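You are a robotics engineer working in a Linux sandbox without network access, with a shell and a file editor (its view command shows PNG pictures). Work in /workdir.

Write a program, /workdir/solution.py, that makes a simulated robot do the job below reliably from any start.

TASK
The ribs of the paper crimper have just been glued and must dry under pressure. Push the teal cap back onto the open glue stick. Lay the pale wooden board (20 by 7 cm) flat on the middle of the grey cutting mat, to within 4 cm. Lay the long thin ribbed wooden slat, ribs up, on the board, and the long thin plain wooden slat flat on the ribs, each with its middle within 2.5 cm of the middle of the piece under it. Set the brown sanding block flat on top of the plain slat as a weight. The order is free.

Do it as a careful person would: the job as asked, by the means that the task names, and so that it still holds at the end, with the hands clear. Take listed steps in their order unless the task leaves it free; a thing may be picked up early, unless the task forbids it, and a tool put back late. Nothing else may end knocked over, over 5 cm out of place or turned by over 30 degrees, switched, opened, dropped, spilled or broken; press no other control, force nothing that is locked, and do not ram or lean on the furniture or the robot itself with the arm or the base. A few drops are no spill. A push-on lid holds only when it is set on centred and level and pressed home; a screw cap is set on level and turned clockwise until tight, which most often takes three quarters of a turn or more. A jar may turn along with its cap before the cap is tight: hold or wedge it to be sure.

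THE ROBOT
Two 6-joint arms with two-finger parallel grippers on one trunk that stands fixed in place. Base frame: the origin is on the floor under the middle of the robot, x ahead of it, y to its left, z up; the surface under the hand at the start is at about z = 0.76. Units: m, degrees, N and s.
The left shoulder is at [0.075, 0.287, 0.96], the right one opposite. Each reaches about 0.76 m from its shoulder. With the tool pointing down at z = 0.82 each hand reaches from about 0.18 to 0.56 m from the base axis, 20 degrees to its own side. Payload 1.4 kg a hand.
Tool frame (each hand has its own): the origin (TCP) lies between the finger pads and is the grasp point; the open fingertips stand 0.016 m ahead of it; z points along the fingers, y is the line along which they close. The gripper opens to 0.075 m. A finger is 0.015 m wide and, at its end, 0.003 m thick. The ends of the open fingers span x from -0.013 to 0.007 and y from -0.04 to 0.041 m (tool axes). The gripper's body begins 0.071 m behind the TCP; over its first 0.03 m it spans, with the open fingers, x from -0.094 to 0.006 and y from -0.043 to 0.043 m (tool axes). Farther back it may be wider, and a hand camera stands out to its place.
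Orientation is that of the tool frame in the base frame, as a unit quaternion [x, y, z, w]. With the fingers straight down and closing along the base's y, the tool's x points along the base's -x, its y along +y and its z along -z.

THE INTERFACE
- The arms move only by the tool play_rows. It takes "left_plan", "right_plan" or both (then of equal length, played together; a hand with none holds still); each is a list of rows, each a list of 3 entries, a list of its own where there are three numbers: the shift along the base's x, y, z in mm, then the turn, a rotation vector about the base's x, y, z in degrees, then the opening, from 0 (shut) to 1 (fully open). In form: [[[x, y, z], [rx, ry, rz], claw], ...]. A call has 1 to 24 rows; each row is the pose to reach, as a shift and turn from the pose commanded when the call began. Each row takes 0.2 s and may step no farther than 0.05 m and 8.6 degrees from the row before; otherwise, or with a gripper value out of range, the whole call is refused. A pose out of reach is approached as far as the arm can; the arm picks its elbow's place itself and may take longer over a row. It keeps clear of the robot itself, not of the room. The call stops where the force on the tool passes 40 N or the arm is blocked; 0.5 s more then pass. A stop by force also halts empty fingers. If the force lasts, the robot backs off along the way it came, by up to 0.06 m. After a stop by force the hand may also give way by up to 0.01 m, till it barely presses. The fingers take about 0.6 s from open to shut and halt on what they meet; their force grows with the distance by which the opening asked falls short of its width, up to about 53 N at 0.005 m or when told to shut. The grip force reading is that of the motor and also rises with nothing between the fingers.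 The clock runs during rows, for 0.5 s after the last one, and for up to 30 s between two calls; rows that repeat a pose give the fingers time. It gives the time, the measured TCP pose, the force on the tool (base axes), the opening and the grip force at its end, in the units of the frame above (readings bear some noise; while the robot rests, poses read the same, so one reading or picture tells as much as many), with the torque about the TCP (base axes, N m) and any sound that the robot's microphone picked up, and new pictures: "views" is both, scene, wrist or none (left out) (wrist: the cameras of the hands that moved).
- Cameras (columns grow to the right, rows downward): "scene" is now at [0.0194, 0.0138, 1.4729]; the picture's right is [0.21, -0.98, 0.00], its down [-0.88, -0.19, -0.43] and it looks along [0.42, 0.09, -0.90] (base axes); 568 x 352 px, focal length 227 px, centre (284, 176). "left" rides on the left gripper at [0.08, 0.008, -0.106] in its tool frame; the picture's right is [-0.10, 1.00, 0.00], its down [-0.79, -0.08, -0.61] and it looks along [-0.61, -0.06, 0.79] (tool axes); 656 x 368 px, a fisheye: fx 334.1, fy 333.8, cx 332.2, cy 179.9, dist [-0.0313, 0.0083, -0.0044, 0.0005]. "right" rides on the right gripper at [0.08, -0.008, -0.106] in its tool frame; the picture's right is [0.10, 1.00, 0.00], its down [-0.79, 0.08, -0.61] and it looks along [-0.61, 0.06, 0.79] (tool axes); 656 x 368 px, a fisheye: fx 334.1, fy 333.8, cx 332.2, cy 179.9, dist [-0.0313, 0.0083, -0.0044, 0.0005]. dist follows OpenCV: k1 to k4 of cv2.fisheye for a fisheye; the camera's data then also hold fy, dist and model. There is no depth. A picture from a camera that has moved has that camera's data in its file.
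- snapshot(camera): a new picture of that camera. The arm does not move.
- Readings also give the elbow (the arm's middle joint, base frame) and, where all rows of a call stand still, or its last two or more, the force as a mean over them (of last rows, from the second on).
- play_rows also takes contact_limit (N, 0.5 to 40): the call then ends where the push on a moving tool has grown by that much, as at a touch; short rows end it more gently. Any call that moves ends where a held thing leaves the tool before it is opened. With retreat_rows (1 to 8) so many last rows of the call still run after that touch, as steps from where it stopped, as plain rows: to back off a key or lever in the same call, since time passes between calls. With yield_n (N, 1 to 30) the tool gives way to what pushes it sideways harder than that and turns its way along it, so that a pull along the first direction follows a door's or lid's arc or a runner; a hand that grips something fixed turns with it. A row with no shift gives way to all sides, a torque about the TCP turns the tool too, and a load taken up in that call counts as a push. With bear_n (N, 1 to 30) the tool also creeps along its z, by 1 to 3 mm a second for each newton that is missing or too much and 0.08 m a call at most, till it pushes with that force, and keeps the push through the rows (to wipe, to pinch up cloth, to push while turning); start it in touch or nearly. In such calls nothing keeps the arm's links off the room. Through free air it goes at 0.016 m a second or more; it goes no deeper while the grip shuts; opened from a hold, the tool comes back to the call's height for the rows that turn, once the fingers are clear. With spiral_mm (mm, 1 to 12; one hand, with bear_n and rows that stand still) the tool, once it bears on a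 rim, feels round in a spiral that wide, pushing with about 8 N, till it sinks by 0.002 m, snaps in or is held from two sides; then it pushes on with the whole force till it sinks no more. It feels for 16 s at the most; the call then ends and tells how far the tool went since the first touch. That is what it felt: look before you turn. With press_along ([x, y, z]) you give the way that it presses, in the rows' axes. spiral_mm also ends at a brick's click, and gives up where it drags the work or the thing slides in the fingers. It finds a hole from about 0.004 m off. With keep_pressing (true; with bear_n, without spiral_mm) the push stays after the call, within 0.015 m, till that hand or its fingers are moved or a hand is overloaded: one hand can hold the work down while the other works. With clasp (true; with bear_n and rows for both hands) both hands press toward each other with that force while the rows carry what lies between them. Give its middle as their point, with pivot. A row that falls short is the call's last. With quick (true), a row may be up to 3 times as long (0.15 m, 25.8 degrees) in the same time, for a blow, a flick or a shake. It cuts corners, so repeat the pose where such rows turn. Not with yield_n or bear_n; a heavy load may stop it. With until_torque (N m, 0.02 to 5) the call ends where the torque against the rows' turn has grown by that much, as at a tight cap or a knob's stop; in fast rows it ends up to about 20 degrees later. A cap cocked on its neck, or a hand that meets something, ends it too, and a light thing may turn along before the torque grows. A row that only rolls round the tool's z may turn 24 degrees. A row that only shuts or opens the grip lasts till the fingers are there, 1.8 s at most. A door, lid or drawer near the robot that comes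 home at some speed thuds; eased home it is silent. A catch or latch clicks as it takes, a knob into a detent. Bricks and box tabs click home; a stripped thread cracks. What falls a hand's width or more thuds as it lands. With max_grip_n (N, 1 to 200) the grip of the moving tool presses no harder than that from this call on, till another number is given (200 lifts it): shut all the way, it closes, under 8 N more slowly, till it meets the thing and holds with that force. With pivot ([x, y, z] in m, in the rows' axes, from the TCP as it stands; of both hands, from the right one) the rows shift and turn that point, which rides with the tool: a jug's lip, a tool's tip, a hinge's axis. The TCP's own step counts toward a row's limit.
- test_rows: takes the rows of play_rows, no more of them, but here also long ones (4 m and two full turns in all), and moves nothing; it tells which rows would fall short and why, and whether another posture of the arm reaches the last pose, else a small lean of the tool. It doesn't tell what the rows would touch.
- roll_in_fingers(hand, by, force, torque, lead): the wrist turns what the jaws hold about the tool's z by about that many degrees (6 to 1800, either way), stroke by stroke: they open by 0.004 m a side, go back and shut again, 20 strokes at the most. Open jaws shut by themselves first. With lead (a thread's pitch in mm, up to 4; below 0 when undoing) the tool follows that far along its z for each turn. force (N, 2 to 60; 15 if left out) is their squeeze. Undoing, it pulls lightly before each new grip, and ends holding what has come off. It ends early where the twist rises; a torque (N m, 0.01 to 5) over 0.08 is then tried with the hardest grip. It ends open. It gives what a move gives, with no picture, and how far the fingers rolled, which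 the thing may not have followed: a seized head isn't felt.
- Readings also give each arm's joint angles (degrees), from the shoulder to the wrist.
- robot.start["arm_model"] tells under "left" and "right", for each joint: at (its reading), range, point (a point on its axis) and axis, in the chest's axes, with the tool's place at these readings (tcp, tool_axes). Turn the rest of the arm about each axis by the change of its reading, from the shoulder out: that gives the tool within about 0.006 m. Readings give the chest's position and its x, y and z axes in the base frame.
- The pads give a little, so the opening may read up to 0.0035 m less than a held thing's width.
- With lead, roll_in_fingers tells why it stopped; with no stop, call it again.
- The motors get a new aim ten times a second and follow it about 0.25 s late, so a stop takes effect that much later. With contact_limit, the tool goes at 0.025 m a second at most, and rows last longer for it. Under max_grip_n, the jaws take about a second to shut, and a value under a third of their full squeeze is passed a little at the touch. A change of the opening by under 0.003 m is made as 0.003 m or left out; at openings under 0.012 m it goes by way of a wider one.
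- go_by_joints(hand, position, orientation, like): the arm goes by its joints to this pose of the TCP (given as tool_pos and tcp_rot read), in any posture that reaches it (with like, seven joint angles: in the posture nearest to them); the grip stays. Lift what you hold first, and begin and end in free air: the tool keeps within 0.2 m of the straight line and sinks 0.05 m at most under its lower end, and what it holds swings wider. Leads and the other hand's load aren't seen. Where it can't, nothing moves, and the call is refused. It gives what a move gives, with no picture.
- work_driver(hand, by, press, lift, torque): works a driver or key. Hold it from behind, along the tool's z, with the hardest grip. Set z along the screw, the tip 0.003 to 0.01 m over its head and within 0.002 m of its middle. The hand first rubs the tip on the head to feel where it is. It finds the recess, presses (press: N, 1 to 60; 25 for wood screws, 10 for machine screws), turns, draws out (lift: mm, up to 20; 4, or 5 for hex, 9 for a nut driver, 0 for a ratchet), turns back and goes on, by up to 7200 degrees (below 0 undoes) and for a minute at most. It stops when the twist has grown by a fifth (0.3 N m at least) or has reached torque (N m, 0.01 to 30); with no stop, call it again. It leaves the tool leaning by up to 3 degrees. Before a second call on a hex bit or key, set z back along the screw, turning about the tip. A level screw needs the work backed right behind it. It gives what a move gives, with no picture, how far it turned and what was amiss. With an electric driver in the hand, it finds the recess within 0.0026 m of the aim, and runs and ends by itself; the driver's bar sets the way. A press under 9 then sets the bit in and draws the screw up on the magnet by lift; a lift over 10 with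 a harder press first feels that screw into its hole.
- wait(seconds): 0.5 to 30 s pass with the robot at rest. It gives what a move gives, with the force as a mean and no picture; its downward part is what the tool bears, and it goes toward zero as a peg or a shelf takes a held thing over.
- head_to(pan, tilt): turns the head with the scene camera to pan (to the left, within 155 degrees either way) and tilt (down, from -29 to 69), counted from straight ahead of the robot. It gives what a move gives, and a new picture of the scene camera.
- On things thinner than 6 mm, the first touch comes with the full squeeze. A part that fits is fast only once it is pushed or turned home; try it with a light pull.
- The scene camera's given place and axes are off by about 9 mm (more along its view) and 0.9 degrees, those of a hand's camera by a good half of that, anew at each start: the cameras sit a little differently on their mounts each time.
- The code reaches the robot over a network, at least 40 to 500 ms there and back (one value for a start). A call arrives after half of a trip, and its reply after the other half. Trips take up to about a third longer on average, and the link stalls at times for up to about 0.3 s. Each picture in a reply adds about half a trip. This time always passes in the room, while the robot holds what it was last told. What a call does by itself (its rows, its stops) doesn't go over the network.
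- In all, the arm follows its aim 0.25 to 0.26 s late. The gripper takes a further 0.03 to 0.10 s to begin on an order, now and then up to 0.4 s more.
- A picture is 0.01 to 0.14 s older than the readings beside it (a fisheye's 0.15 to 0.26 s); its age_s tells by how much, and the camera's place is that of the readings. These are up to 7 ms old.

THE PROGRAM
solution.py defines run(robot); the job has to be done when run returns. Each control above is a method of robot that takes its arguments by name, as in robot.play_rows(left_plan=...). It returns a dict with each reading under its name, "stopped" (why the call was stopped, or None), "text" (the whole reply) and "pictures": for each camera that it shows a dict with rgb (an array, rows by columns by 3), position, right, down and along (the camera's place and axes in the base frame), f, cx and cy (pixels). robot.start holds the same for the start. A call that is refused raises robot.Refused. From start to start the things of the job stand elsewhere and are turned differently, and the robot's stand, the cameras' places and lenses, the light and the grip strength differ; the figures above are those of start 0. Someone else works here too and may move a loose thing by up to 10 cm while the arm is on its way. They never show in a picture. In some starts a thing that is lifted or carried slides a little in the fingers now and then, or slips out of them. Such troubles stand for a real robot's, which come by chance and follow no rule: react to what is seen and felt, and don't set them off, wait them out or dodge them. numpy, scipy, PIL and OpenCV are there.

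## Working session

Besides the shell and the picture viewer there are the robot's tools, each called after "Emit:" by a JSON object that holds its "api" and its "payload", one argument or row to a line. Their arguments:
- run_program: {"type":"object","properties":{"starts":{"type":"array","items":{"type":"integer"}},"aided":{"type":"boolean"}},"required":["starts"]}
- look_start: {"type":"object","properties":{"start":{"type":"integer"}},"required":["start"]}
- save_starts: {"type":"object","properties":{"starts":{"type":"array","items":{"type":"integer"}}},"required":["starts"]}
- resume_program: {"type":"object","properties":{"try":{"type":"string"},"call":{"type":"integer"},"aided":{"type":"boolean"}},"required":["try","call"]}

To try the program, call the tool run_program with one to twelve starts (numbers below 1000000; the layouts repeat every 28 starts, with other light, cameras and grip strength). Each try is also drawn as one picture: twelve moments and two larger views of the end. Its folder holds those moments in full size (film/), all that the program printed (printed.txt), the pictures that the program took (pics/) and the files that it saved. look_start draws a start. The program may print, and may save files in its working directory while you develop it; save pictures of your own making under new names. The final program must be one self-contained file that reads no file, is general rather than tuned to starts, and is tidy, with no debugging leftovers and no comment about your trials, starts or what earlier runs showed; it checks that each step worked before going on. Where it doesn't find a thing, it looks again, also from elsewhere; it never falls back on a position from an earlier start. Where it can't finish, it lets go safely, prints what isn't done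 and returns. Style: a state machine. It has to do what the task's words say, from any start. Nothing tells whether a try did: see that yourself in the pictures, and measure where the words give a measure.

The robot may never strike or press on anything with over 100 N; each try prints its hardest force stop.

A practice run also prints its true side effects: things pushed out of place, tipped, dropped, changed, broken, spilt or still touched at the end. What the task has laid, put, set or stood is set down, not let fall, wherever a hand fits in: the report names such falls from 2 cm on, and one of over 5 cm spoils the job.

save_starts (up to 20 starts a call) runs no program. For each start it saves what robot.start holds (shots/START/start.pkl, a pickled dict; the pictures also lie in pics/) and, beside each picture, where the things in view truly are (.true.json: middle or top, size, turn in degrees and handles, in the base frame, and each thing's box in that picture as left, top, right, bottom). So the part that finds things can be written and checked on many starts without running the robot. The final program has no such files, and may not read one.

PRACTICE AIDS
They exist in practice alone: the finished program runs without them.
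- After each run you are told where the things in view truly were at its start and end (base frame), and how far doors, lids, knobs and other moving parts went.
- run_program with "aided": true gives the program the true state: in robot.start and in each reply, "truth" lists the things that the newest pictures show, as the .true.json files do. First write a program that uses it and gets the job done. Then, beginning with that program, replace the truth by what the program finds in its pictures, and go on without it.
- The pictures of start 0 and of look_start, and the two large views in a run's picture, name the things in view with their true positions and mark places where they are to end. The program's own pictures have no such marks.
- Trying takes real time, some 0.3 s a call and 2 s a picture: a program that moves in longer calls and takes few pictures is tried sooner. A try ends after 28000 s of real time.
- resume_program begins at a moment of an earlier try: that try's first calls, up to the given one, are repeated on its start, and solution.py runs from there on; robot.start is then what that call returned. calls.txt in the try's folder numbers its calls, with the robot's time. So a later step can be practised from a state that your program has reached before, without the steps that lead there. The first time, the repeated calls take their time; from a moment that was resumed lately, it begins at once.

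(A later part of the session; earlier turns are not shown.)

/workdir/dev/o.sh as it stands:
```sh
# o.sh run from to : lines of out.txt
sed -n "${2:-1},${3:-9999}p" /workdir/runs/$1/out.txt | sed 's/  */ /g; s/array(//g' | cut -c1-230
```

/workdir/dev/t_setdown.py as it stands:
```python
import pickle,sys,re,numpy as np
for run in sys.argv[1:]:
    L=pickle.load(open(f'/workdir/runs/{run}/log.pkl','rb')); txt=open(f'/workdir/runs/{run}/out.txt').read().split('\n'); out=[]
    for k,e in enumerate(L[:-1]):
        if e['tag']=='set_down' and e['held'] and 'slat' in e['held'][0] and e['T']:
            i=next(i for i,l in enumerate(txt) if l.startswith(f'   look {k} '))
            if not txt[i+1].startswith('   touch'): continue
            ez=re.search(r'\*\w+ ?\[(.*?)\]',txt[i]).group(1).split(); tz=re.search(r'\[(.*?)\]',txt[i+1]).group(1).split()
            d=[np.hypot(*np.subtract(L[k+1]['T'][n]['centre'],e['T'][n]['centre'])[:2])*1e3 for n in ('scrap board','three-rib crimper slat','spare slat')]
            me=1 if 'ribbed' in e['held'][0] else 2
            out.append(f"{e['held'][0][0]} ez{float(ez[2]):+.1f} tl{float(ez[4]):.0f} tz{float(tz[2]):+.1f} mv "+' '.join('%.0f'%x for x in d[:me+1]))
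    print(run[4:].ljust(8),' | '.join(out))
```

```bash
cd /workdir; python3 dev/t_setdown.py $(ls runs | grep '^026'); sh dev/o.sh 026_start63 30 60; sh dev/o.sh 026_start70 30 36; grep -B3 -A3 'HEARD.*left the' runs/026_start8[68]/out.txt | cut -c1-200
```

```text
start63  r ez-0.7 tl1 tz+0.4 mv 4 6 | p ez-1.3 tl0 tz-0.9 mv 0 0 0
start70  
start76  r ez+1.0 tl0 tz+1.9 mv 0 0 | p ez-2.0 tl1 tz-1.3 mv 0 1 1
start77  r ez+0.3 tl0 tz+1.8 mv 0 1 | p ez-4.3 tl2 tz-0.7 mv 0 0 1
start81  r ez+0.6 tl0 tz+2.5 mv 0 0 | p ez-1.8 tl0 tz+0.3 mv 0 0 0
start83  r ez+1.5 tl1 tz+2.2 mv 0 1 | p ez-1.4 tl1 tz+0.2 mv 0 0 1
start84  r ez+0.9 tl1 tz+1.4 mv 0 1 | p ez-3.5 tl0 tz+0.6 mv 0 0 0
start85  r ez-0.4 tl0 tz+2.0 mv 0 0 | p ez-3.0 tl2 tz-0.8 mv 0 0 4
start86  r ez+0.7 tl1 tz+1.6 mv 0 0 | p ez-1.0 tl1 tz-0.4 mv 0 0 2
start87  r ez+1.4 tl0 tz+1.6 mv 0 3 | p ez-1.4 tl1 tz+0.2 mv 0 0 5
start88  r ez+0.8 tl0 tz+1.5 mv 3 3 | p ez-2.1 tl1 tz-2.4 mv 0 0 0
start89  r ez+0.9 tl1 tz+2.6 mv 0 1 | p ez-2.9 tl1 tz-0.6 mv 0 0 2
 look 19 l relea 420/423 j2.6 *board[ 0.5 -0.2 0. 0. 0. ] 
 placed (target-true) [ 1.2 -1.7 0. 0.1 0. ]
== ribbed slat right tilt 35 lean 0 off -66 cost 2.1 [ 0.654 -0.281 0.76 ] 45 -> [0.524 0.002 0.774] -10 10s t=203 call 98
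 look 20 r appro 341/341 j2.4 *ribbed[-0.9 1.7 0.5 -0.1 0. ] 
 look 21 r appro 237/242 j8.5 *ribbed[-0.9 0.2 0.5 0.1 0. ] 
 touch [ 5.6 -5.1 0.4] aim depth -12.4 F [ 4.7 -0.5 2. ]
 look 22 r grasp 203/217 j9.5 *ribbed[-10.1 1.2 0.3 1.2 1. ] op18.3 
!! carry Trouble('there is no way to carry the ribbed slat') call 122
 touch [ 2.6 -4.1 -2.7] aim depth -13.3 F [-2.3 0.9 1.5]
 HEARD/STOP survey None stopped in row 17 (right hand): the arm was blocked; the commanded pose is now the measured one 267.2 [[-0.4, -0.8, 0. ]), [-5. , -2.2, -1.5])] [0.075, 0.0381]
!! survey Trouble('the right arm was stopped: stopped in row 17 (right hand): the arm was blocked; the commanded pose is now the measured one') call 131
 look 23 s surve ~ribbed10 
== ribbed slat right tilt 35 lean 0 off -80 cost 2.3 [ 0.65 -0.275 0.76 ] 44 -> [0.524 0.002 0.774] -10 8s t=276 call 134
 look 24 r appro 335/353 j9.4 ~ribbed9 *ribbed[ 2.2 -2.4 0.5 -0.2 0. ] 
 look 25 r appro 237/240 j3.4 *ribbed[ 2.2 -0.4 0.5 -0.1 0. ] 
!! grasp Trouble('the right arm was stopped: out of reach') call 145
 look 26 s surve 
== ribbed slat right tilt 40 lean 0 off -66 cost 5.5 [ 0.656 -0.275 0.76 ] 44 -> [0.524 0.002 0.774] -10 5s t=311 call 148
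 look 27 r appro 371/375 j7.3 *ribbed[ 0.8 0.2 0.5 -0.2 0. ] 
 look 28 r appro 220/223 j4.4 *ribbed[ 0.8 1.8 0.5 -0.1 0. ] 
 touch [-2.3 3.2 -2. ] aim depth -13.5 F [-8.3 1.2 9.1]
 look 29 r grasp 210/221 j1.9 *ribbed[ 3.4 3.4 0.7 -0.3 1. ] op18.3 
 look 30 r carry 195/201 j3.7 *ribbed[ 1.6 1.6 -0.6 -0.4 3. ] op18.3 
 look 31 r carry 213/213 j5.3 *ribbed[-0.2 -0.3 -0.4 -0.3 3. ] op18.3 
 look 32 r carry 277/277 j4.5 *ribbed[-0.9 -0.3 -0.5 0.2 2. ] op18.3 
 look 33 r carry 350/351 j4.0 *ribbed[-0.2 -0.8 -0.4 -0.6 2. ] op18.3 
 look 34 r set_d 345/345 j1.2 *ribbed[-0.3 -0.3 -0.7 -0. 1. ] op18.3 
 touch [-0.2 2.9 0.4] tips 0.7 F [-1.7 -1.9 3.1]
 look 35 r relea 353/354 j1.4 *ribbed[ 0.3 -0.8 0.5 -0.6 0. ] 
 look 36 r relea 403/403 j5.1 *ribbed[ 0.3 -0.5 0.5 -0.4 0. ] 
 placed (target-true) [-1. -3. 0.5 -1. 0. ]
 placed (target-true) [ 0.8 1.9 0. -0.2 0. ]
== ribbed slat right tilt 45 lean 0 off -111 cost 4.4 [ 0.764 -0.16 0.76 ] -135 -> [ 0.512 -0.006 0.774] -160 8s t=212 call 95
 look 20 r appro 323/324 j1.8 *ribbed[-0.3 1.4 0.5 -0. 0. ] 
 look 21 r appro 135/139 j1.5 ~ribbed81 *ribbed[ 2.5 -1.4 0.5 -0.3 0. ] 
 disturbed [('ribbed slat', 82)]
!! decide Trouble('there is no way to move the ribbed slat') call 102
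 look 22 s surve 
runs/026_start86/out.txt-   look 16 r appro 271/273 j1.1 *board[-0.5 -0.7  0.   0.4  0. ] plain [  0. -19.  -1.   0.   0.] 
runs/026_start86/out.txt-   look 17 r grasp 168/170 j1.3 *board[-0.4 -0.2 -0.2 -0.5  1. ] plain [  0. -19.  -1.   0.   0.] op59.2 
runs/026_start86/out.txt-   look 18 r carry 185/186 j0.9 *board[ 0.2 -0.1 -0.3  0.5  1. ] plain [  0. -19.  -1.   0.   0.] op59.2 
runs/026_start86/out.txt:   HEARD/STOP carry None stopped in row 7 (right hand): the held thing left the tool; the commanded pose is now the measured one 188.2 [array([-0.5,  0.4, -0.1]), array([ 1. ,
runs/026_start86/out.txt-!! carry Trouble('the right arm was stopped: stopped in row 7 (right hand): the held thing left the tool; the commanded pose is now the measured one') call 79
runs/026_start86/out.txt-   look 19 s surve  ~board58 ~plain 19 
runs/026_start86/out.txt-== board right tilt 20 lean 0 off -4 cost 0.1 [ 0.48  -0.072  0.762] -164 -> [ 0.491 -0.023  0.762] 180 26s t=202 call 85
--
runs/026_start88/out.txt-   look 13 r appro 409/414 j0.7 *board[0.3 0.5 0.  0.1 0. ] 
runs/026_start88/out.txt-   look 14 r appro 360/360 j1.0 *board[0.4 0.5 0.  0.1 0. ] 
runs/026_start88/out.txt-   look 15 r grasp 310/313 j1.1 *board[ 0.5  0.3 -0.2  0.1  1. ] op59.1 
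runs/026_start88/out.txt:   HEARD/STOP carry None stopped in row 7 (right hand): the held thing left the tool; the commanded pose is now the measured one 171.7 [array([0.2, 0.3, 0. ]), array([ 5.1,  3
runs/026_start88/out.txt-!! carry Trouble('the right arm was stopped: stopped in row 7 (right hand): the held thing left the tool; the commanded pose is now the measured one') call 76
runs/026_start88/out.txt-   look 16 s surve  ~board46 
runs/026_start88/out.txt-== board right tilt 25 lean 0 off -21 cost 0.5 [ 0.46  -0.101  0.762] -27 -> [0.514 0.011 0.762] 20 30s t=185 call 82
```

```bash
cd /workdir && ls && wc -l src/* && cat mk_dev.sh mk_final.sh && ls runs | tail -30
```

```text
__pycache__
dev
ik.py
kin.py
mk_dev.sh
mk_final.sh
mk_truth.sh
mont.py
old
pics
runs
shots
solution.py
src
start0
summ.py
  137 src/a_geometry.py
  217 src/b_camera.py
  115 src/c_0things.py
  109 src/c_mat.py
  192 src/d_arm.py
  410 src/e_planning.py
  101 src/f_motion.py
  190 src/g_0finding.py
  199 src/g_sight.py
  354 src/h_job.py
 2024 total
cd /workdir; cat src/*.py dev/tracer.py > solution.py; python3 -m py_compile solution.py
cd /workdir; cat src/*.py > solution.py; python3 -m py_compile solution.py
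022_start64
022_start66
022_start67
022_start68
023_start63
023_start64
023_start70
023_start71
023_start72
023_start73
023_start74
023_start75
023_start78
023_start79
023_start80
023_start82
024_start70
025_start70
026_start63
026_start70
026_start76
026_start77
026_start81
026_start83
026_start84
026_start85
026_start86
026_start87
026_start88
026_start89
```

```bash
cd /workdir && cat src/a_geometry.py src/d_arm.py src/e_planning.py
```

```text
import itertools
from contextlib import suppress
from dataclasses import dataclass, replace
from enum import Enum, auto
from functools import cached_property, partial

import cv2
import numpy as np
from scipy.ndimage import maximum_filter1d, uniform_filter1d
from scipy.spatial.transform import Rotation

X, Y, Z = np.eye(3)

# ---------------------------------------------------------------- geometry
# Metres and degrees. Rotations and poses may be stacked along leading axes.


def turn(axis, degrees):
    """Rotation matrix about a unit axis."""
    x, y, z = axis
    cross = np.array([[0, -z, y], [z, 0, -x], [-y, x, 0]])
    angle = np.radians(degrees)[..., None, None]
    return np.eye(3) + np.sin(angle) * cross + (1 - np.cos(angle)) * (cross @ cross)


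def from_rotvec(degrees):
    return Rotation.from_rotvec(np.radians(degrees)).as_matrix()


def to_rotvec(matrix):
    return np.degrees(Rotation.from_matrix(matrix).as_rotvec())


def transpose(matrix):
    return np.swapaxes(matrix, -1, -2)


def rotate(matrix, vector):
    return (matrix @ np.asarray(vector)[..., None])[..., 0]


def norm(vectors):
    return np.linalg.norm(vectors, axis=-1)


def unit(vectors):
    return vectors / (norm(vectors)[..., None] + 1e-12)


def heading(degrees):
    """Level unit vector."""
    return turn(Z, degrees)[..., 0]


def bearing(vector):
    return np.degrees(np.arctan2(vector[..., 1], vector[..., 0]))


def wrap(degrees, period=360):
    return (degrees + period / 2) % period - period / 2


def combinations(*values):
    """Every combination of the values, as rows."""
    return np.array(list(itertools.product(*values)), float)


def tool_axes(yaw, tilt, lean=0.0):
    """Fingers down, tipped by `tilt` toward the heading `yaw`, closing across that heading."""
    return turn(Z, yaw) @ turn(X, lean) @ turn(Y, -tilt) @ np.diag([-1.0, 1.0, -1.0])


def tool_angles(axes):
    """Yaw, tilt and lean of a tool."""
    yaw, lean, pitch = Rotation.from_matrix(axes @ np.diag([-1.0, 1.0, -1.0])).as_euler("ZXY", degrees=True)
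    return np.array([yaw, -pitch, lean])


@dataclass(frozen=True, eq=False)
class Pose:
    p: np.ndarray
    R: np.ndarray

    def __matmul__(self, other):
        return Pose(self.p + rotate(self.R, other.p), self.R @ other.R)

    def __getitem__(self, index):
        shape = np.broadcast_shapes(self.p.shape[:-1], self.R.shape[:-2])
        return Pose(np.broadcast_to(self.p, shape + (3,))[index], np.broadcast_to(self.R, shape + (3, 3))[index])

    def then(self, pose):
        """These stacked poses and one more."""
        return Pose(np.r_[self.p, [pose.p]], np.r_[self.R, [pose.R]])

    def inverse(self):
        return Pose(-rotate(transpose(self.R), self.p), transpose(self.R))

    def apply(self, points):
        return np.asarray(points) @ transpose(self.R) + (self.p if self.p.ndim == 1 else self.p[..., None, :])

    def shifted(self, shift):
        return Pose(self.p + shift, self.R)

    def turned(self, axis, degrees):
        """Turned about one of its own axes."""
        return Pose(self.p, self.R @ turn(axis, degrees))

    def nudged(self, step):
        """Moved by a shift and a rotation vector in the parent's axes."""
        return Pose(self.p + step[..., :3], from_rotvec(step[..., 3:6]) @ self.R)

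    def minus(self, other):
        return np.concatenate([self.p - other.p, to_rotvec(self.R @ transpose(other.R))], -1)

    @property
    def yaw(self):
        return bearing(self.R[..., 0])


def level_pose(x, y, z, yaw):
    return Pose(np.array([x, y, z], float), turn(Z, yaw))


def apart(a, b):
    """Level distance between two poses."""
    return norm((a.p - b.p)[..., :2])


def jacobian(function, x, steps):
    value = function(x)
    columns = [(function(x + e) - value) / h for e, h in zip(np.diag(steps), steps)]
    return value, np.stack(columns, -1)


POSE_STEPS = np.array([1e-5] * 3 + [1e-3] * 3)


# ---------------------------------------------------------------- arms and hands

UPPER_ARM, FOREARM, WRIST, HAND, CRANK, SHOULDER = 0.264, np.array([0.245, 0.0, 0.06]), 0.074, 0.1663, 0.044, 0.02
MOVING_JOINTS = [0, 1, 3, 4, 5, 6]
JOINT_LAG = np.array([0.2, 0.62, 0.5, 0.55, 0.35, 0.4])
JOINT_STIFFNESS = np.array([80, 80, 80, 12, 10, 10])
STRAIGHT_ELBOW, FOLDED_ELBOW = 19, 146
HAND_WEIGHT_AT = np.array([-0.04, 0, -0.1])
FULL_OPENING = 0.075
# Outline of a finger as its hand's camera sees it: x, distance outside the pad, z.
FINGER_OUTLINE = np.array([[8.3, 23.5, -57.5], [7.6, 6.1, -14.2], [7.1, 1.7, 12.9],
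                           [5.0, 0, 15.7], [-6.4, 0, 16.1], [-36.1, 0, -23.0]]) / 1000
FINGER_ROOT = np.array([[9, 0, -70], [9, 30, -70], [-72, 0, -70], [-72, 30, -70]]) / 1000
FINGERTIP = np.array([0.0, 0.0, 0.014])


def on_finger(points, side, opening):
    return (points + [0, opening / 2, 0]) * [1, side, 1]


class Arm:
    """An arm's kinematics, with the errors of its readings learnt from pictures of the mat.

    The learnt state: joint offsets (6), give under weight (6), shift of the base (3), turn of
    the camera about the fingertips (3), and a small pose error (6) that only holds nearby.
    """

    SPREAD = np.r_[1.5, 2.5, 2.5, 3.5, 2, 3, 1e-3, 1, 1.5, 2, 2, 1e-3, [0.015] * 3, [0.25] * 3, [6e-4] * 3, [0.1] * 3]
    USUAL = np.r_[np.zeros(6), 0, 1.4, 1.5, 3.0, 5.0, 0, np.zeros(12)]
    NEARBY = slice(18, 24)

    def __init__(self, name, start):
        model = start["arm_model"][name]
        self.name, self.side = name, 1 if name == "left" else -1
        self.base = np.array(start["chest position"]) + [*model["point"][0][:2], model["point"][1][2]]
        self.limits = np.array(model["range"])[MOVING_JOINTS]
        self.limits[2, 1] = FOLDED_ELBOW
        self.state, self.covariance = self.USUAL.copy(), np.diag(self.SPREAD ** 2)
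        self.joints = None
        self.read(start)
        self.aim, self.claw = self.joints, 1.0
        self.mount = self.forward(self.joints).inverse() @ View(start["pictures"][name]).pose
        self.mount_information = np.diag(1 / np.array([0.004] * 3 + [0.35] * 3) ** 2)
        self.mount_information[:3, :3] -= 0.88 / 0.004 ** 2 * np.outer(self.mount.R[:, 2], self.mount.R[:, 2])
        self.finger_fits = 0
        self.calibrated = False

    def read(self, reply):
        rotation = Rotation.from_quat(reply[f"{self.name}_tcp_rot"]).as_matrix()
        joints = self.inverse(Pose(np.array(reply[f"{self.name}_tool_pos"]), rotation))
        told = np.array(reply[f"{self.name}_joint angles"])[MOVING_JOINTS]
        if abs(joints - told).max() > 1:
            joints = told
        if self.joints is not None:
            self._forget(np.exp(-np.linalg.norm(joints - self.joints) / 25))
        self.joints = joints
        self.opening = reply[f"{self.name}_opening"]
        self.force = np.array(reply[f"{self.name}_wrist_force"])

    def _forget(self, kept):
        factor = np.ones(len(self.state))
        factor[self.NEARBY] = kept
        self.state = self.state * factor
        self.covariance = self.covariance * np.outer(factor, factor) + np.diag((1 - factor ** 2) * self.SPREAD ** 2)

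    def chain(self, joints):
        """The tool's pose, and a point on each joint's axis with that axis."""
        side = self.side
        links = [(np.zeros(3), -side * Z, 0), (SHOULDER * X, Y, 0), (UPPER_ARM * Z, Y, 90),
                 (FOREARM, Y, 0), (WRIST * X, side * Z, 90), (np.zeros(3), -side * X, 0)]
        p, R, points, axes = self.base, np.eye(3), [], []
        for k, (link, axis, zero) in enumerate(links):
            p, R = p + R @ link, R @ turn(axis, joints[..., k] - zero)
            points.append(p + np.zeros(R.shape[:-1]))
            axes.append(R @ axis)
        return Pose(p + R @ [HAND, 0, -CRANK], R @ turn(Y, 90)), np.stack(points, -2), np.stack(axes, -2)

    def forward(self, joints):
        return self.chain(joints)[0]

    def inverse(self, pose):
        """Joint angles for a pose; beyond its reach the elbow is straight."""
        wrist = pose.p - pose.R @ [CRANK, 0, HAND] - self.base
        facing = bearing(wrist)
        R = turn(Z, -facing) @ pose.R
        pitch = 90 - np.degrees(np.arctan2(R[..., 0, 2], -R[..., 2, 2]))
        yaw = np.degrees(np.arcsin(np.clip(R[..., 1, 2], -1, 1)))
        R = turn(Z, -yaw) @ turn(Y, -pitch) @ R
        roll = np.degrees(np.arctan2(R[..., 1, 0], -R[..., 2, 0]))
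        out = norm(wrist[..., :2]) - SHOULDER - WRIST * np.cos(np.radians(pitch))
        up = wrist[..., 2] + WRIST * np.sin(np.radians(pitch))
        forearm = norm(FOREARM)
        bend = np.arccos(np.clip((out ** 2 + up ** 2 - UPPER_ARM ** 2 - forearm ** 2) / (2 * UPPER_ARM * forearm), -1, 1))
        shoulder = np.degrees(np.arctan2(out, up) - np.arctan2(forearm * np.sin(bend), UPPER_ARM + forearm * np.cos(bend)))
        elbow = np.degrees(bend + np.arctan2(FOREARM[2], FOREARM[0]))
        return np.stack([-self.side * facing, shoulder, elbow, pitch + 90 - shoulder - elbow,
                         90 + self.side * yaw, -self.side * roll], -1)

    def _joint_errors(self, joints, state):
        tool, points, axes = self.chain(joints)
        lever = (tool.p + tool.R @ HAND_WEIGHT_AT)[..., None, :] - points
        return state[:6] + state[6:12] * np.cross(lever, axes)[..., 2]

    def true_pose(self, joints, state=None):
        state = self.state if state is None else state
        tool = self.forward(joints + self._joint_errors(joints, state))
        return tool.shifted(state[12:15]).nudged(state[self.NEARBY])

    @property
    def pose(self):
        return self.true_pose(self.joints)

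    def joints_for(self, pose):
        """Joint readings that put the tool truly at this pose, and the degrees left to their limits."""
        true = self.inverse(pose.nudged(-self.state[self.NEARBY]).shifted(-self.state[12:15]))
        joints = true - self._joint_errors(true - self.state[:6], self.state)
        spare = np.minimum(joints - self.limits[:, 0], self.limits[:, 1] - joints).min(-1)
        return joints, np.minimum(spare, (np.minimum(true, joints)[..., 2] - STRAIGHT_ELBOW) / 2)

    def platform(self):
        """The robot's platform where this arm's own guard, which goes by the readings, takes it to be."""
        near = Pose(np.array([0.24, 0.05 * self.side, 0.85]), tool_axes(-45 * self.side, 10))
        return PLATFORM.at(PLATFORM.pose.shifted(self.true_pose(self.inverse(near)).p - near.p))

    def camera_in_tool(self, state=None):
        twist = from_rotvec((self.state if state is None else state)[15:18])
        return Pose(FINGERTIP - twist @ FINGERTIP, twist) @ self.mount

    def camera_pose(self, state=None):
        return self.true_pose(self.joints, state) @ self.camera_in_tool(state)

    def fit_fingers(self, view):
        """Finds where the camera sits on the hand from the outline of the empty fingers."""
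        points, tangents, outward = [], [], []
        for side in (1, -1):
            corners = on_finger(FINGER_OUTLINE, side, self.opening)
            for a, b, count in zip(corners, corners[1:], (10, 12, 3, 6, 14)):
                points += [a + (b - a) * (k + 0.5) / count for k in range(count)]
                tangents += [unit(b - a)] * count
                outward += [side * unit(np.cross(a - self.mount.p, b - a))] * count
        points, tangents, outward = np.array(points), np.array(tangents), np.array(outward)

        def respond(scan):
            light = scan.read(view.light)
            return scan.rise(light) / 40 * (scan.at(light, -4) < 85)

        def marks_at(x, radius):
            normals = image_normals(view, points, tangents, outward, self.mount.nudged(x))[1]
            return Marks(lambda y: view.project(points, self.mount.nudged(y)), normals, respond, np.ones(len(points)))

        starts = [np.r_[depth * self.mount.R[:, 2], 0, 0, 0] for depth in ((0,) if self.finger_fits else (-0.02, -0.005, 0.01, 0.025))]
        fits = [fit_edges(view, marks_at, np.linalg.inv(self.mount_information), POSE_STEPS, start, noise=1.0) for start in starts]
        fit = max(fits, key=lambda fit: fit.support)
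        if fit.share > 0.5:
            self.mount = self.mount.nudged(fit.x)
            self.mount_information = self.mount_information + fit.information
            self.finger_fits += 1
        return fit

    def hide_hand(self, view):
        camera = self.camera_in_tool()
        for side in (1, -1):
            for part in (FINGER_OUTLINE[1:], np.r_[FINGER_OUTLINE[[0, 1, 5]], FINGER_ROOT]):
                view.hide(view.project(on_finger(part, side, self.opening), camera), 2)
        body = [(x, y, z) for x in (-0.094, 0.006) for y in (-0.06, 0.06) for z in (-0.06, -0.1)]
        view.hide(view.project(body, camera), 2)

    def learn(self, view, mat, things):
        """Sets the view's pose from the readings and the mat, and improves the arm's model by it."""
        view.pose = expected = self.camera_pose()
        slope = jacobian(lambda state: self.camera_pose(state).minus(expected), self.state, self.SPREAD * 1e-2)[1]
        best = None
        for doubt in (0.0, 0.015, 0.1) if self.calibrated else (0.0,):
            believed = self.covariance + doubt * np.diag(self.SPREAD ** 2)
            covariance = slope @ believed @ slope.T + np.diag(np.array([2e-4] * 3 + [0.04] * 3) ** 2)
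            fit = register(view, mat, 2 * covariance, things, search=not self.calibrated)
            sound = fit.agreeing >= (25 if self.calibrated and not doubt else 80) and fit.share > 0.75
            if sound and (best is None or fit.support > 1.08 * best[0].support):
                best = fit, believed, covariance
            if best and best[0].share > 0.94:
                break
        if best:
            fit, believed, covariance = best
            precision = np.linalg.inv(covariance)
            gain = believed @ slope.T @ precision
            self.state = self.state + gain @ fit.x
            self.covariance = believed - gain @ (covariance - np.linalg.inv(precision + fit.information / 2)) @ gain.T
            view.pose = expected.nudged(fit.x)
            self.calibrated = True
        return fit


# ---------------------------------------------------------------- planning

HOVER = 0.04
SAFE_HEIGHT = 0.875
CARRY_GAP = 0.022
LEG_LENGTH = 0.13
CAP_TILT = 15
TILTS = (0, 8, 14, 20, 25, 30, 35, 40, 45)
PAD_MIDDLE = np.array([-0.001, 0, 0.01])
TIP_CORNERS = np.array([[7.1, 1.7, 12.9], [5.0, 0, 15.7], [-6.4, 0, 16.1]]) / 1000
TIP_SKIN = 0.0014
TIP_CLEARANCE = 0.002
BOARD_TOLERANCE = 0.036
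STICK_LEEWAY = 0.037
OVERHANG_ROOM = 0.025
MOST_SWING = 8
DETOUR_COST = 6.0
CLIMB_COST = 4.0


class Trouble(Exception):
    """A step did not work."""


@dataclass
class Body:
    """Points in the tool's frame, each with the room that it needs, and how far it sinks if a held thing slips."""

    points: np.ndarray
    margins: np.ndarray
    sags: np.ndarray = 0.0

    @staticmethod
    def of_hand(opening):
        z = np.array([16, 8, 0, -10, -20, -32, -45, -58, -70])
        back, thick = np.interp(-z, (-16, 23, 70), (-7, -36, -72)), np.interp(-z, (-16, 14, 58), (3, 7, 24))
< truncated lines 366-460 >
...e (0, 180)):
            pose = target.turned(Z, flip)
            cost = cost + rate(arm, pose @ grasps, self.hand, obstacles)
            transfers += [Transfer(arm, self.thing, grasps[k], pose, cost[k]) for k in np.argsort(cost)[:3] if cost[k] < np.inf]
        return cheapest_first(transfers)

    def cost_to(self, target, others):
        return min((transfer.cost for transfer in self.to(target, others)), default=np.inf)


def capping_transfers(arms, cap, stick, others):
    """Transfers of the cap to its seat; the cap's own turn is free."""
    picks, transfers = Picks(arms, cap, others), []
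    seats = Pose(stick.pose.p + SEAT * Z, turn(Z, np.arange(-180, 180, 15)))
    for arm, grasps, costs in picks.options:
        for k in np.argsort(costs)[:60]:
            tools = seats @ grasps[k]
            tipped = seats @ tipped_cap(grasps[k], CAP_TILT) @ grasps[k]
            cost = costs[k] + sum(rate(arm, poses, picks.hand, []) for poses in (tools, tools.shifted(-0.05 * Z), tipped))
            cost += (wrap(tool_angles(grasps[k].R)[0] + seats.yaw - bearing(stick.pose.p - arm.base)) / 25) ** 2
            if cost.min() < np.inf:
                transfers.append(Transfer(arm, cap, grasps[k], seats[cost.argmin()], cost.min()))
    return cheapest_first(transfers)


def tipped_cap(grasp, degrees):
    """The cap's own turn about the middle of its rim when the hand is tilted farther."""
    return Pose(np.zeros(3), turn(grasp.R[:, 1], -degrees))


def stack_on(board_pose):
    """The four pieces as they are to lie."""
    bottoms = np.cumsum([0] + [thing.height for thing in STACK])
    return [thing.at(board_pose.shifted(bottom * Z)) for thing, bottom in zip(STACK, bottoms)]


def lane(board_pose):
    """The room that the stack needs."""
    return replace(BOARD, length=RIBBED.length + 0.01, width=BOARD.width + 0.03, pose=board_pose)


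def stick_spots(mat, stick, home, board, loose):
    """Where the glue stick might stand while the stack is built, with the cost of taking it there and home."""
    along, across = board.R[:, 0], board.R[:, 1] * np.sign((home - board.p) @ board.R[:, 1])
    cramped = (max(0.016 - lane(board).gap(home + STICK_LEEWAY * across), 0) / 0.003) ** 2
    spots = [(cramped, stick)]
    shifts = [(1, STICK_LEEWAY * across)] + [(2, 0.12 * across + ahead * along) for ahead in (0, -0.07, 0.07)]
    for transfers, shift in shifts:
        standing = stick.at(Pose(home + shift, stick.pose.R))
        if on_mat(mat, standing.pose.p, 0.015) and all(standing.gap_to(thing) > 0.01 for thing in loose):
            spots.append((cramped + transfers * DETOUR_COST, standing))
    return spots[:3]


def plan_layout(arms, mat, scene, level, stick_home):
    """Where the board is to lie and where the glue stick is to stand, so that all that is left can be stacked."""
    stick = scene[STICK.name]
    boards = [(0.0, scene[BOARD.name].pose, level)] if level else []
    if level < 2:
        shifts = [np.zeros(3), *(radius * heading(angle) for radius in (0.014, 0.026) for angle in range(0, 360, 45))]
        boards += [(DETOUR_COST * level + (norm(shift) / 0.022) ** 2 + (yaw / 60) ** 2, Pose(mat.p + shift, turn(Z, yaw)), 0)
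                   for shift in shifts for yaw in range(-90, 90, 10)]
    layouts = []
    for cost, board, done in boards:
        cost += DETOUR_COST / 2 * sum(lane(board).gap_to(scene[thing.name]) < 0 for thing in STACK[max(done, 1):])
        layouts += [(cost + more, board, done, standing)
                    for more, standing in stick_spots(mat, stick, stick_home, board, [scene[thing.name] for thing in STACK])]
    direct = [Picks(arms, scene[thing.name], [stick]) for thing in STACK]
    regrasped = [Picks(arms, thing, []) for thing in STACK]
    least = [min([DETOUR_COST] + [cost.min() for _, _, cost in picks.options]) for picks in direct]
    rated, bound = [], np.inf
    for cost, board, done, standing in sorted(layouts, key=lambda layout: layout[0]):
        cost, obstacle, moves = cost + sum(least[done:]), [replace(standing, length=0.031, width=0.031)], []
        for k, placed in list(enumerate(stack_on(board)))[done:]:
            if cost < bound:
                transfers = direct[k].to(placed.pose, obstacle)
                step = transfers[0].cost if transfers else np.inf
                if step > DETOUR_COST + least[k]:
                    step = min(step, DETOUR_COST + least[k] + regrasped[k].cost_to(placed.pose, obstacle))
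                cost += step - least[k]
                moves += transfers[:1]
        if cost < bound:
            rated.append((cost, board, standing, moves))
            bound = min(bound, cost + CLIMB_COST)
    best, best_cost = None, np.inf
    for cost, board, standing, moves in sorted(rated, key=lambda layout: layout[0])[:30]:
        for move in moves:
            if cost < best_cost and climbs(move, standing, mat):
                cost += CLIMB_COST
        if cost < best_cost:
            best, best_cost = (board, standing), cost
    if best is None:
        raise Trouble("there is no way to build the stack")
    return best


def climbs(transfer, stick, mat):
    """Whether the thing would have to be carried over the glue stick."""
    way, cost = whole_route(transfer, [stick], mat)
    return cost == np.inf or (way @ transfer.grasp.inverse()).p[:, 2].max() > MAT_TOP + 0.07


def homing_transfers(arms, stick, home, others):
    """Transfers that take the glue stick back to where it stood, or as near as there is room."""
    picks, transfers = Picks(arms, stick, others), []
    for radius, angle in [(0, 0), *combinations((0.02, 0.03, STICK_LEEWAY, 0.042), range(0, 360, 15))]:
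        standing = stick.at(Pose(home + radius * heading(angle), stick.pose.R))
        gap = min(standing.gap_to(other) for other in in_the_way(standing, others))
        cost = (radius / 0.02) ** 2 + max(0.015 - gap, 0) / 0.003
        transfers += [transfer.dearer(cost) for transfer in picks.to(standing.pose, others, 0.004)[:1]]
    return cheapest_first(transfers)


def parking_transfers(arms, mat, thing, others, board):
    """Transfers to free spots on the mat from which the thing can go onto the stack later."""
    final = next(placed for placed in stack_on(board) if placed.name == thing.name)
    stick = [other for other in others if other.name == STICK.name]
    picks = Picks(arms, thing, others, leaning=True)
    spots = []
    for x, y, yaw in combinations(*(np.arange(0.04 - half, half - 0.03, 0.03) for half in MAT_HALF), range(0, 180, 15)):
        spot = mat @ level_pose(x, y, 0, yaw)
        spots.append((apart(spot, thing.pose) / 0.15 + abs(wrap(spot.yaw - thing.pose.yaw, 180)) / 90, thing.at(spot)))
    neighbours = [other for other in others if other.name != thing.name] + ([] if thing.name == BOARD.name else [lane(board)])
    transfers, tried = [], 0
    for effort, parked in sorted(spots, key=lambda spot: spot[0]):
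        overhang = (abs(mat.inverse().apply(parked.pose.apply(parked.corners))[:, :2]) - MAT_HALF).max()
        if overhang > thing.length / 8 or any(parked.gap_to(other) < 0.02 for other in neighbours):
            continue
        there = picks.to(parked.pose, others)
        onward = Picks(arms, parked, others).cost_to(final.pose, stick) if there else np.inf
        transfers += [transfer.dearer(effort + min(onward, 50)) for transfer in there[:1]]
        tried += 1 if onward == np.inf else 8
        if tried > 400:
            break
    return cheapest_first(transfers)


def route(arm, start, goal, body, obstacles, floor, mat):
    """A low, short and free way between two tool poses, by one point between; with its cost.

    The poses begin and end straight over `start` and `goal`, as high as is needed there.
    """
    first, last = (np.r_[pose.p, tool_angles(pose.R)] for pose in (start, goal))
    for end in (first, last):
        facing = bearing(end[:3] - arm.base)
        end[3] = facing + wrap(end[3] - facing)
    asides = [np.zeros(3), *(radius * heading(angle) for radius in (0.06, 0.12, 0.19) for angle in range(0, 360, 45))]
    vias = (first + last) / 2 + np.array([[*aside, yaw, tilt, 0] for aside in asides
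                                          for yaw, tilt in ((0, 0), (25, 0), (-25, 0), (50, 0), (-50, 0), (0, 12))])[:, None]
    u = np.linspace(0, 1, 16)[:, None]
    ways = np.concatenate([first + u * (vias - first), vias + u[1:] * (last - vias)], 1)
    poses = Pose(ways[..., :3], tool_axes(*np.moveaxis(ways[..., 3:], -1, 0)))
    points = poses.apply(body.points)
    travel = np.cumsum(norm(np.diff(points, axis=1, prepend=points[:, :1])).max(-1), 1)
    margins = body.margins + np.minimum(0.3 * np.minimum(travel, travel[:, -1:] - travel), 0.012)[..., None]
    needed = np.full(margins.shape, floor)
    for obstacle in [*obstacles, arm.platform()]:
        over = obstacle.top + np.maximum(CARRY_GAP, body.margins) + body.sags * (obstacle.name == STICK.name)
        needed = np.where(obstacle.gap(points) < margins, np.maximum(needed, over), needed)
    heights = poses.p[..., 2] + np.maximum(needed - points[..., 2], 0).max(-1)
    ramps = 1.5 * np.maximum(abs(travel[:, :, None] - travel[:, None]) - 0.015, 0)
    heights = (heights[:, None] - ramps).max(-1)
    heights = np.minimum(np.maximum.accumulate(heights, 1), np.maximum.accumulate(heights[:, ::-1], 1)[:, ::-1])
    poses = Pose(np.dstack([poses.p[..., :2], heights]), poses.R)
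    costs = 30 * (heights - ways[..., 2]).max(1) + 3 * travel[:, -1] + (vias[:, 0, 4] - vias[0, 0, 4]) / 30
    if mat is not None:
        costs += 10 * np.maximum(abs(mat.inverse().apply(points)[..., :2]) - MAT_HALF, 0).max((2, 3)).mean(1)
    spare = arm.joints_for(poses)[1]
    costs[spare.min(1) < min(0.5, arm.joints_for(start)[1] - 0.5)] = np.inf
    return poses[costs.argmin()], costs.min()


def carrying_route(transfer, start, goal, others, mat):
    obstacles = [other for other in others if other.name != transfer.thing.name]
    return route(transfer.arm, start, goal, transfer.body, obstacles, MAT_TOP + CARRY_GAP, mat)


def drawing_out(transfer, others):
    """The level shift that takes the thing from under the platform, which overhangs the table."""
    thing, arm = transfer.thing, transfer.arm
    along = thing.pose.R[:, 0] * np.sign(thing.pose.R[0, 0])
    shifts = np.array([distance * way for distance in np.arange(0, 0.15, 0.01) for way in (along, unit(along + X), X)])
    poses = thing.pose.shifted(shifts)[:]
    clear = arm.platform().gap(poses.apply(thing.corners)).min(-1) > OVERHANG_ROOM
    if not clear[0]:
        clear &= rate(arm, poses @ transfer.grasp, transfer.body, in_the_way(thing, others)) < np.inf
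    return shifts[clear.argmax()]


def whole_route(transfer, others, mat):
    start = transfer.thing.pose.shifted(drawing_out(transfer, others))
    return carrying_route(transfer, start @ transfer.grasp, transfer.target @ transfer.grasp, others, mat)


def legs(start, way, thing):
    """The way in stretches after each of which the thing in the hand is worth another look."""
    steps = way.minus(Pose(np.r_[[start.p], way.p[:-1]], np.r_[[start.R], way.R[:-1]]))
    travel = np.cumsum(norm(steps[:, :3]) + np.radians(norm(steps[:, 3:])) * thing.length / 4)
    leg = (0.999 * travel / (travel[-1] + 1e-9) * np.ceil(travel[-1] / LEG_LENGTH)).astype(int)
    return [way[leg == k] for k in np.unique(leg)]


def easiest(transfers, others, mat):
    """The transfer that is best with its way counted in; None if none has a way."""
    best, best_cost = None, np.inf
    for k, transfer in enumerate(transfers[:16]):
        if best is None or (k < 6 and transfer.cost < best_cost - 2):
            cost = transfer.cost + whole_route(transfer, others, mat)[1]
            if cost < best_cost:
                best, best_cost = transfer, cost
    return best


def viewpoint(arm, point, yaw):
    """A pose high over all things from which the hand's camera sees the point well; None if there is none."""
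    to_face = wrap(bearing(point - arm.base) - yaw)
    turned, tilt, distance = combinations((0, 0.5, 1), range(0, 41, 5), np.arange(0.24, 0.5, 0.02)).T
    axes = tool_axes(yaw + turned * to_face, tilt)
    sight = arm.mount.R @ turn(X, 13) @ Z
    poses = Pose(point - rotate(axes, arm.mount.p + distance[:, None] * sight), axes)
    fits = (arm.joints_for(poses)[1] > 4) & (poses.p[:, 2] > SAFE_HEIGHT + 0.02)
    costs = np.where(fits, distance / 0.04 + tilt / 20 + turned * abs(to_face) / 30, np.inf)
    return poses[costs.argmin()] if fits.any() else None


def lookouts(mat):
    """Points for the hands to look at: the two sides of the mat, its middle, and all round it."""
    rings = ((0.12, (0, 180)), (0.03, (0, 180)), (0.24, range(0, 360, 45)))
    return [mat.apply(radius * heading(angle)) for radius, angles in rings for angle in angles]


def seated_grasp(thing, tool, planned):
    """The tool's pose in the thing's frame once the shut pads have squared and centred the thing."""
    measured = thing.pose.inverse() @ tool
    yaw, _, lean = tool_angles(planned.R)
    axes = tool_axes(yaw, tool_angles(measured.R)[1], lean)
    across = heading(yaw + 90)
    return Pose(measured.p - across * (across @ (measured.p + axes @ PAD_MIDDLE)), axes)


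def swing(thing, grasp, first):
    """How far a flat thing has turned between the pads since it was first grasped."""
    return 0.0 if thing.round else to_rotvec(first.R.T @ grasp.R)[1]


def unswung(thing, grasp, first):
    """The grasp that a thing which has swung comes back to as it lands on a bare top."""
    pads = Pose(PAD_MIDDLE, np.eye(3))
    return grasp @ pads.turned(Y, -swing(thing, grasp, first)) @ pads.inverse()


def displacement(before, after):
    """How far the ends of a thing have moved."""
    askew = 0 if before.round else norm(np.cross(before.pose.R[:, 0], after.pose.R[:, 0]))
    return norm(before.pose.p - after.pose.p) + askew * before.length / 2


def stacked(scene, mat):
    """How many pieces lie as they should, from the board up."""
    if BOARD.name not in scene or apart(scene[BOARD.name].pose, mat) > BOARD_TOLERANCE or scene[BOARD.name].bottom > MAT_TOP + 0.001:
        return 0
    for level, (aside, askew) in enumerate(((0.012, 10), (0.005, 2.5), (0.0065, 15)), 1):
        if STACK[level].name not in scene:
            return level
        offset = place_on(scene, level).inverse() @ scene[STACK[level].name].pose
        if (abs(offset.p) > (0.016, aside, 0.001)).any() or abs(wrap(offset.yaw, 180)) > askew:
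            return level
    return len(STACK)


def place_on(scene, level):
    """Where the piece of this level belongs, on the pieces as they lie."""
    under = scene[STACK[level - 1].name]
    place = under.pose.shifted(under.height * Z)
    if STACK[level] is BLOCK:
        across = place.R[:, 1]
        place = place.shifted(0.6 * across * (across @ (scene[RIBBED.name].pose.p - place.p)))
    return place
```

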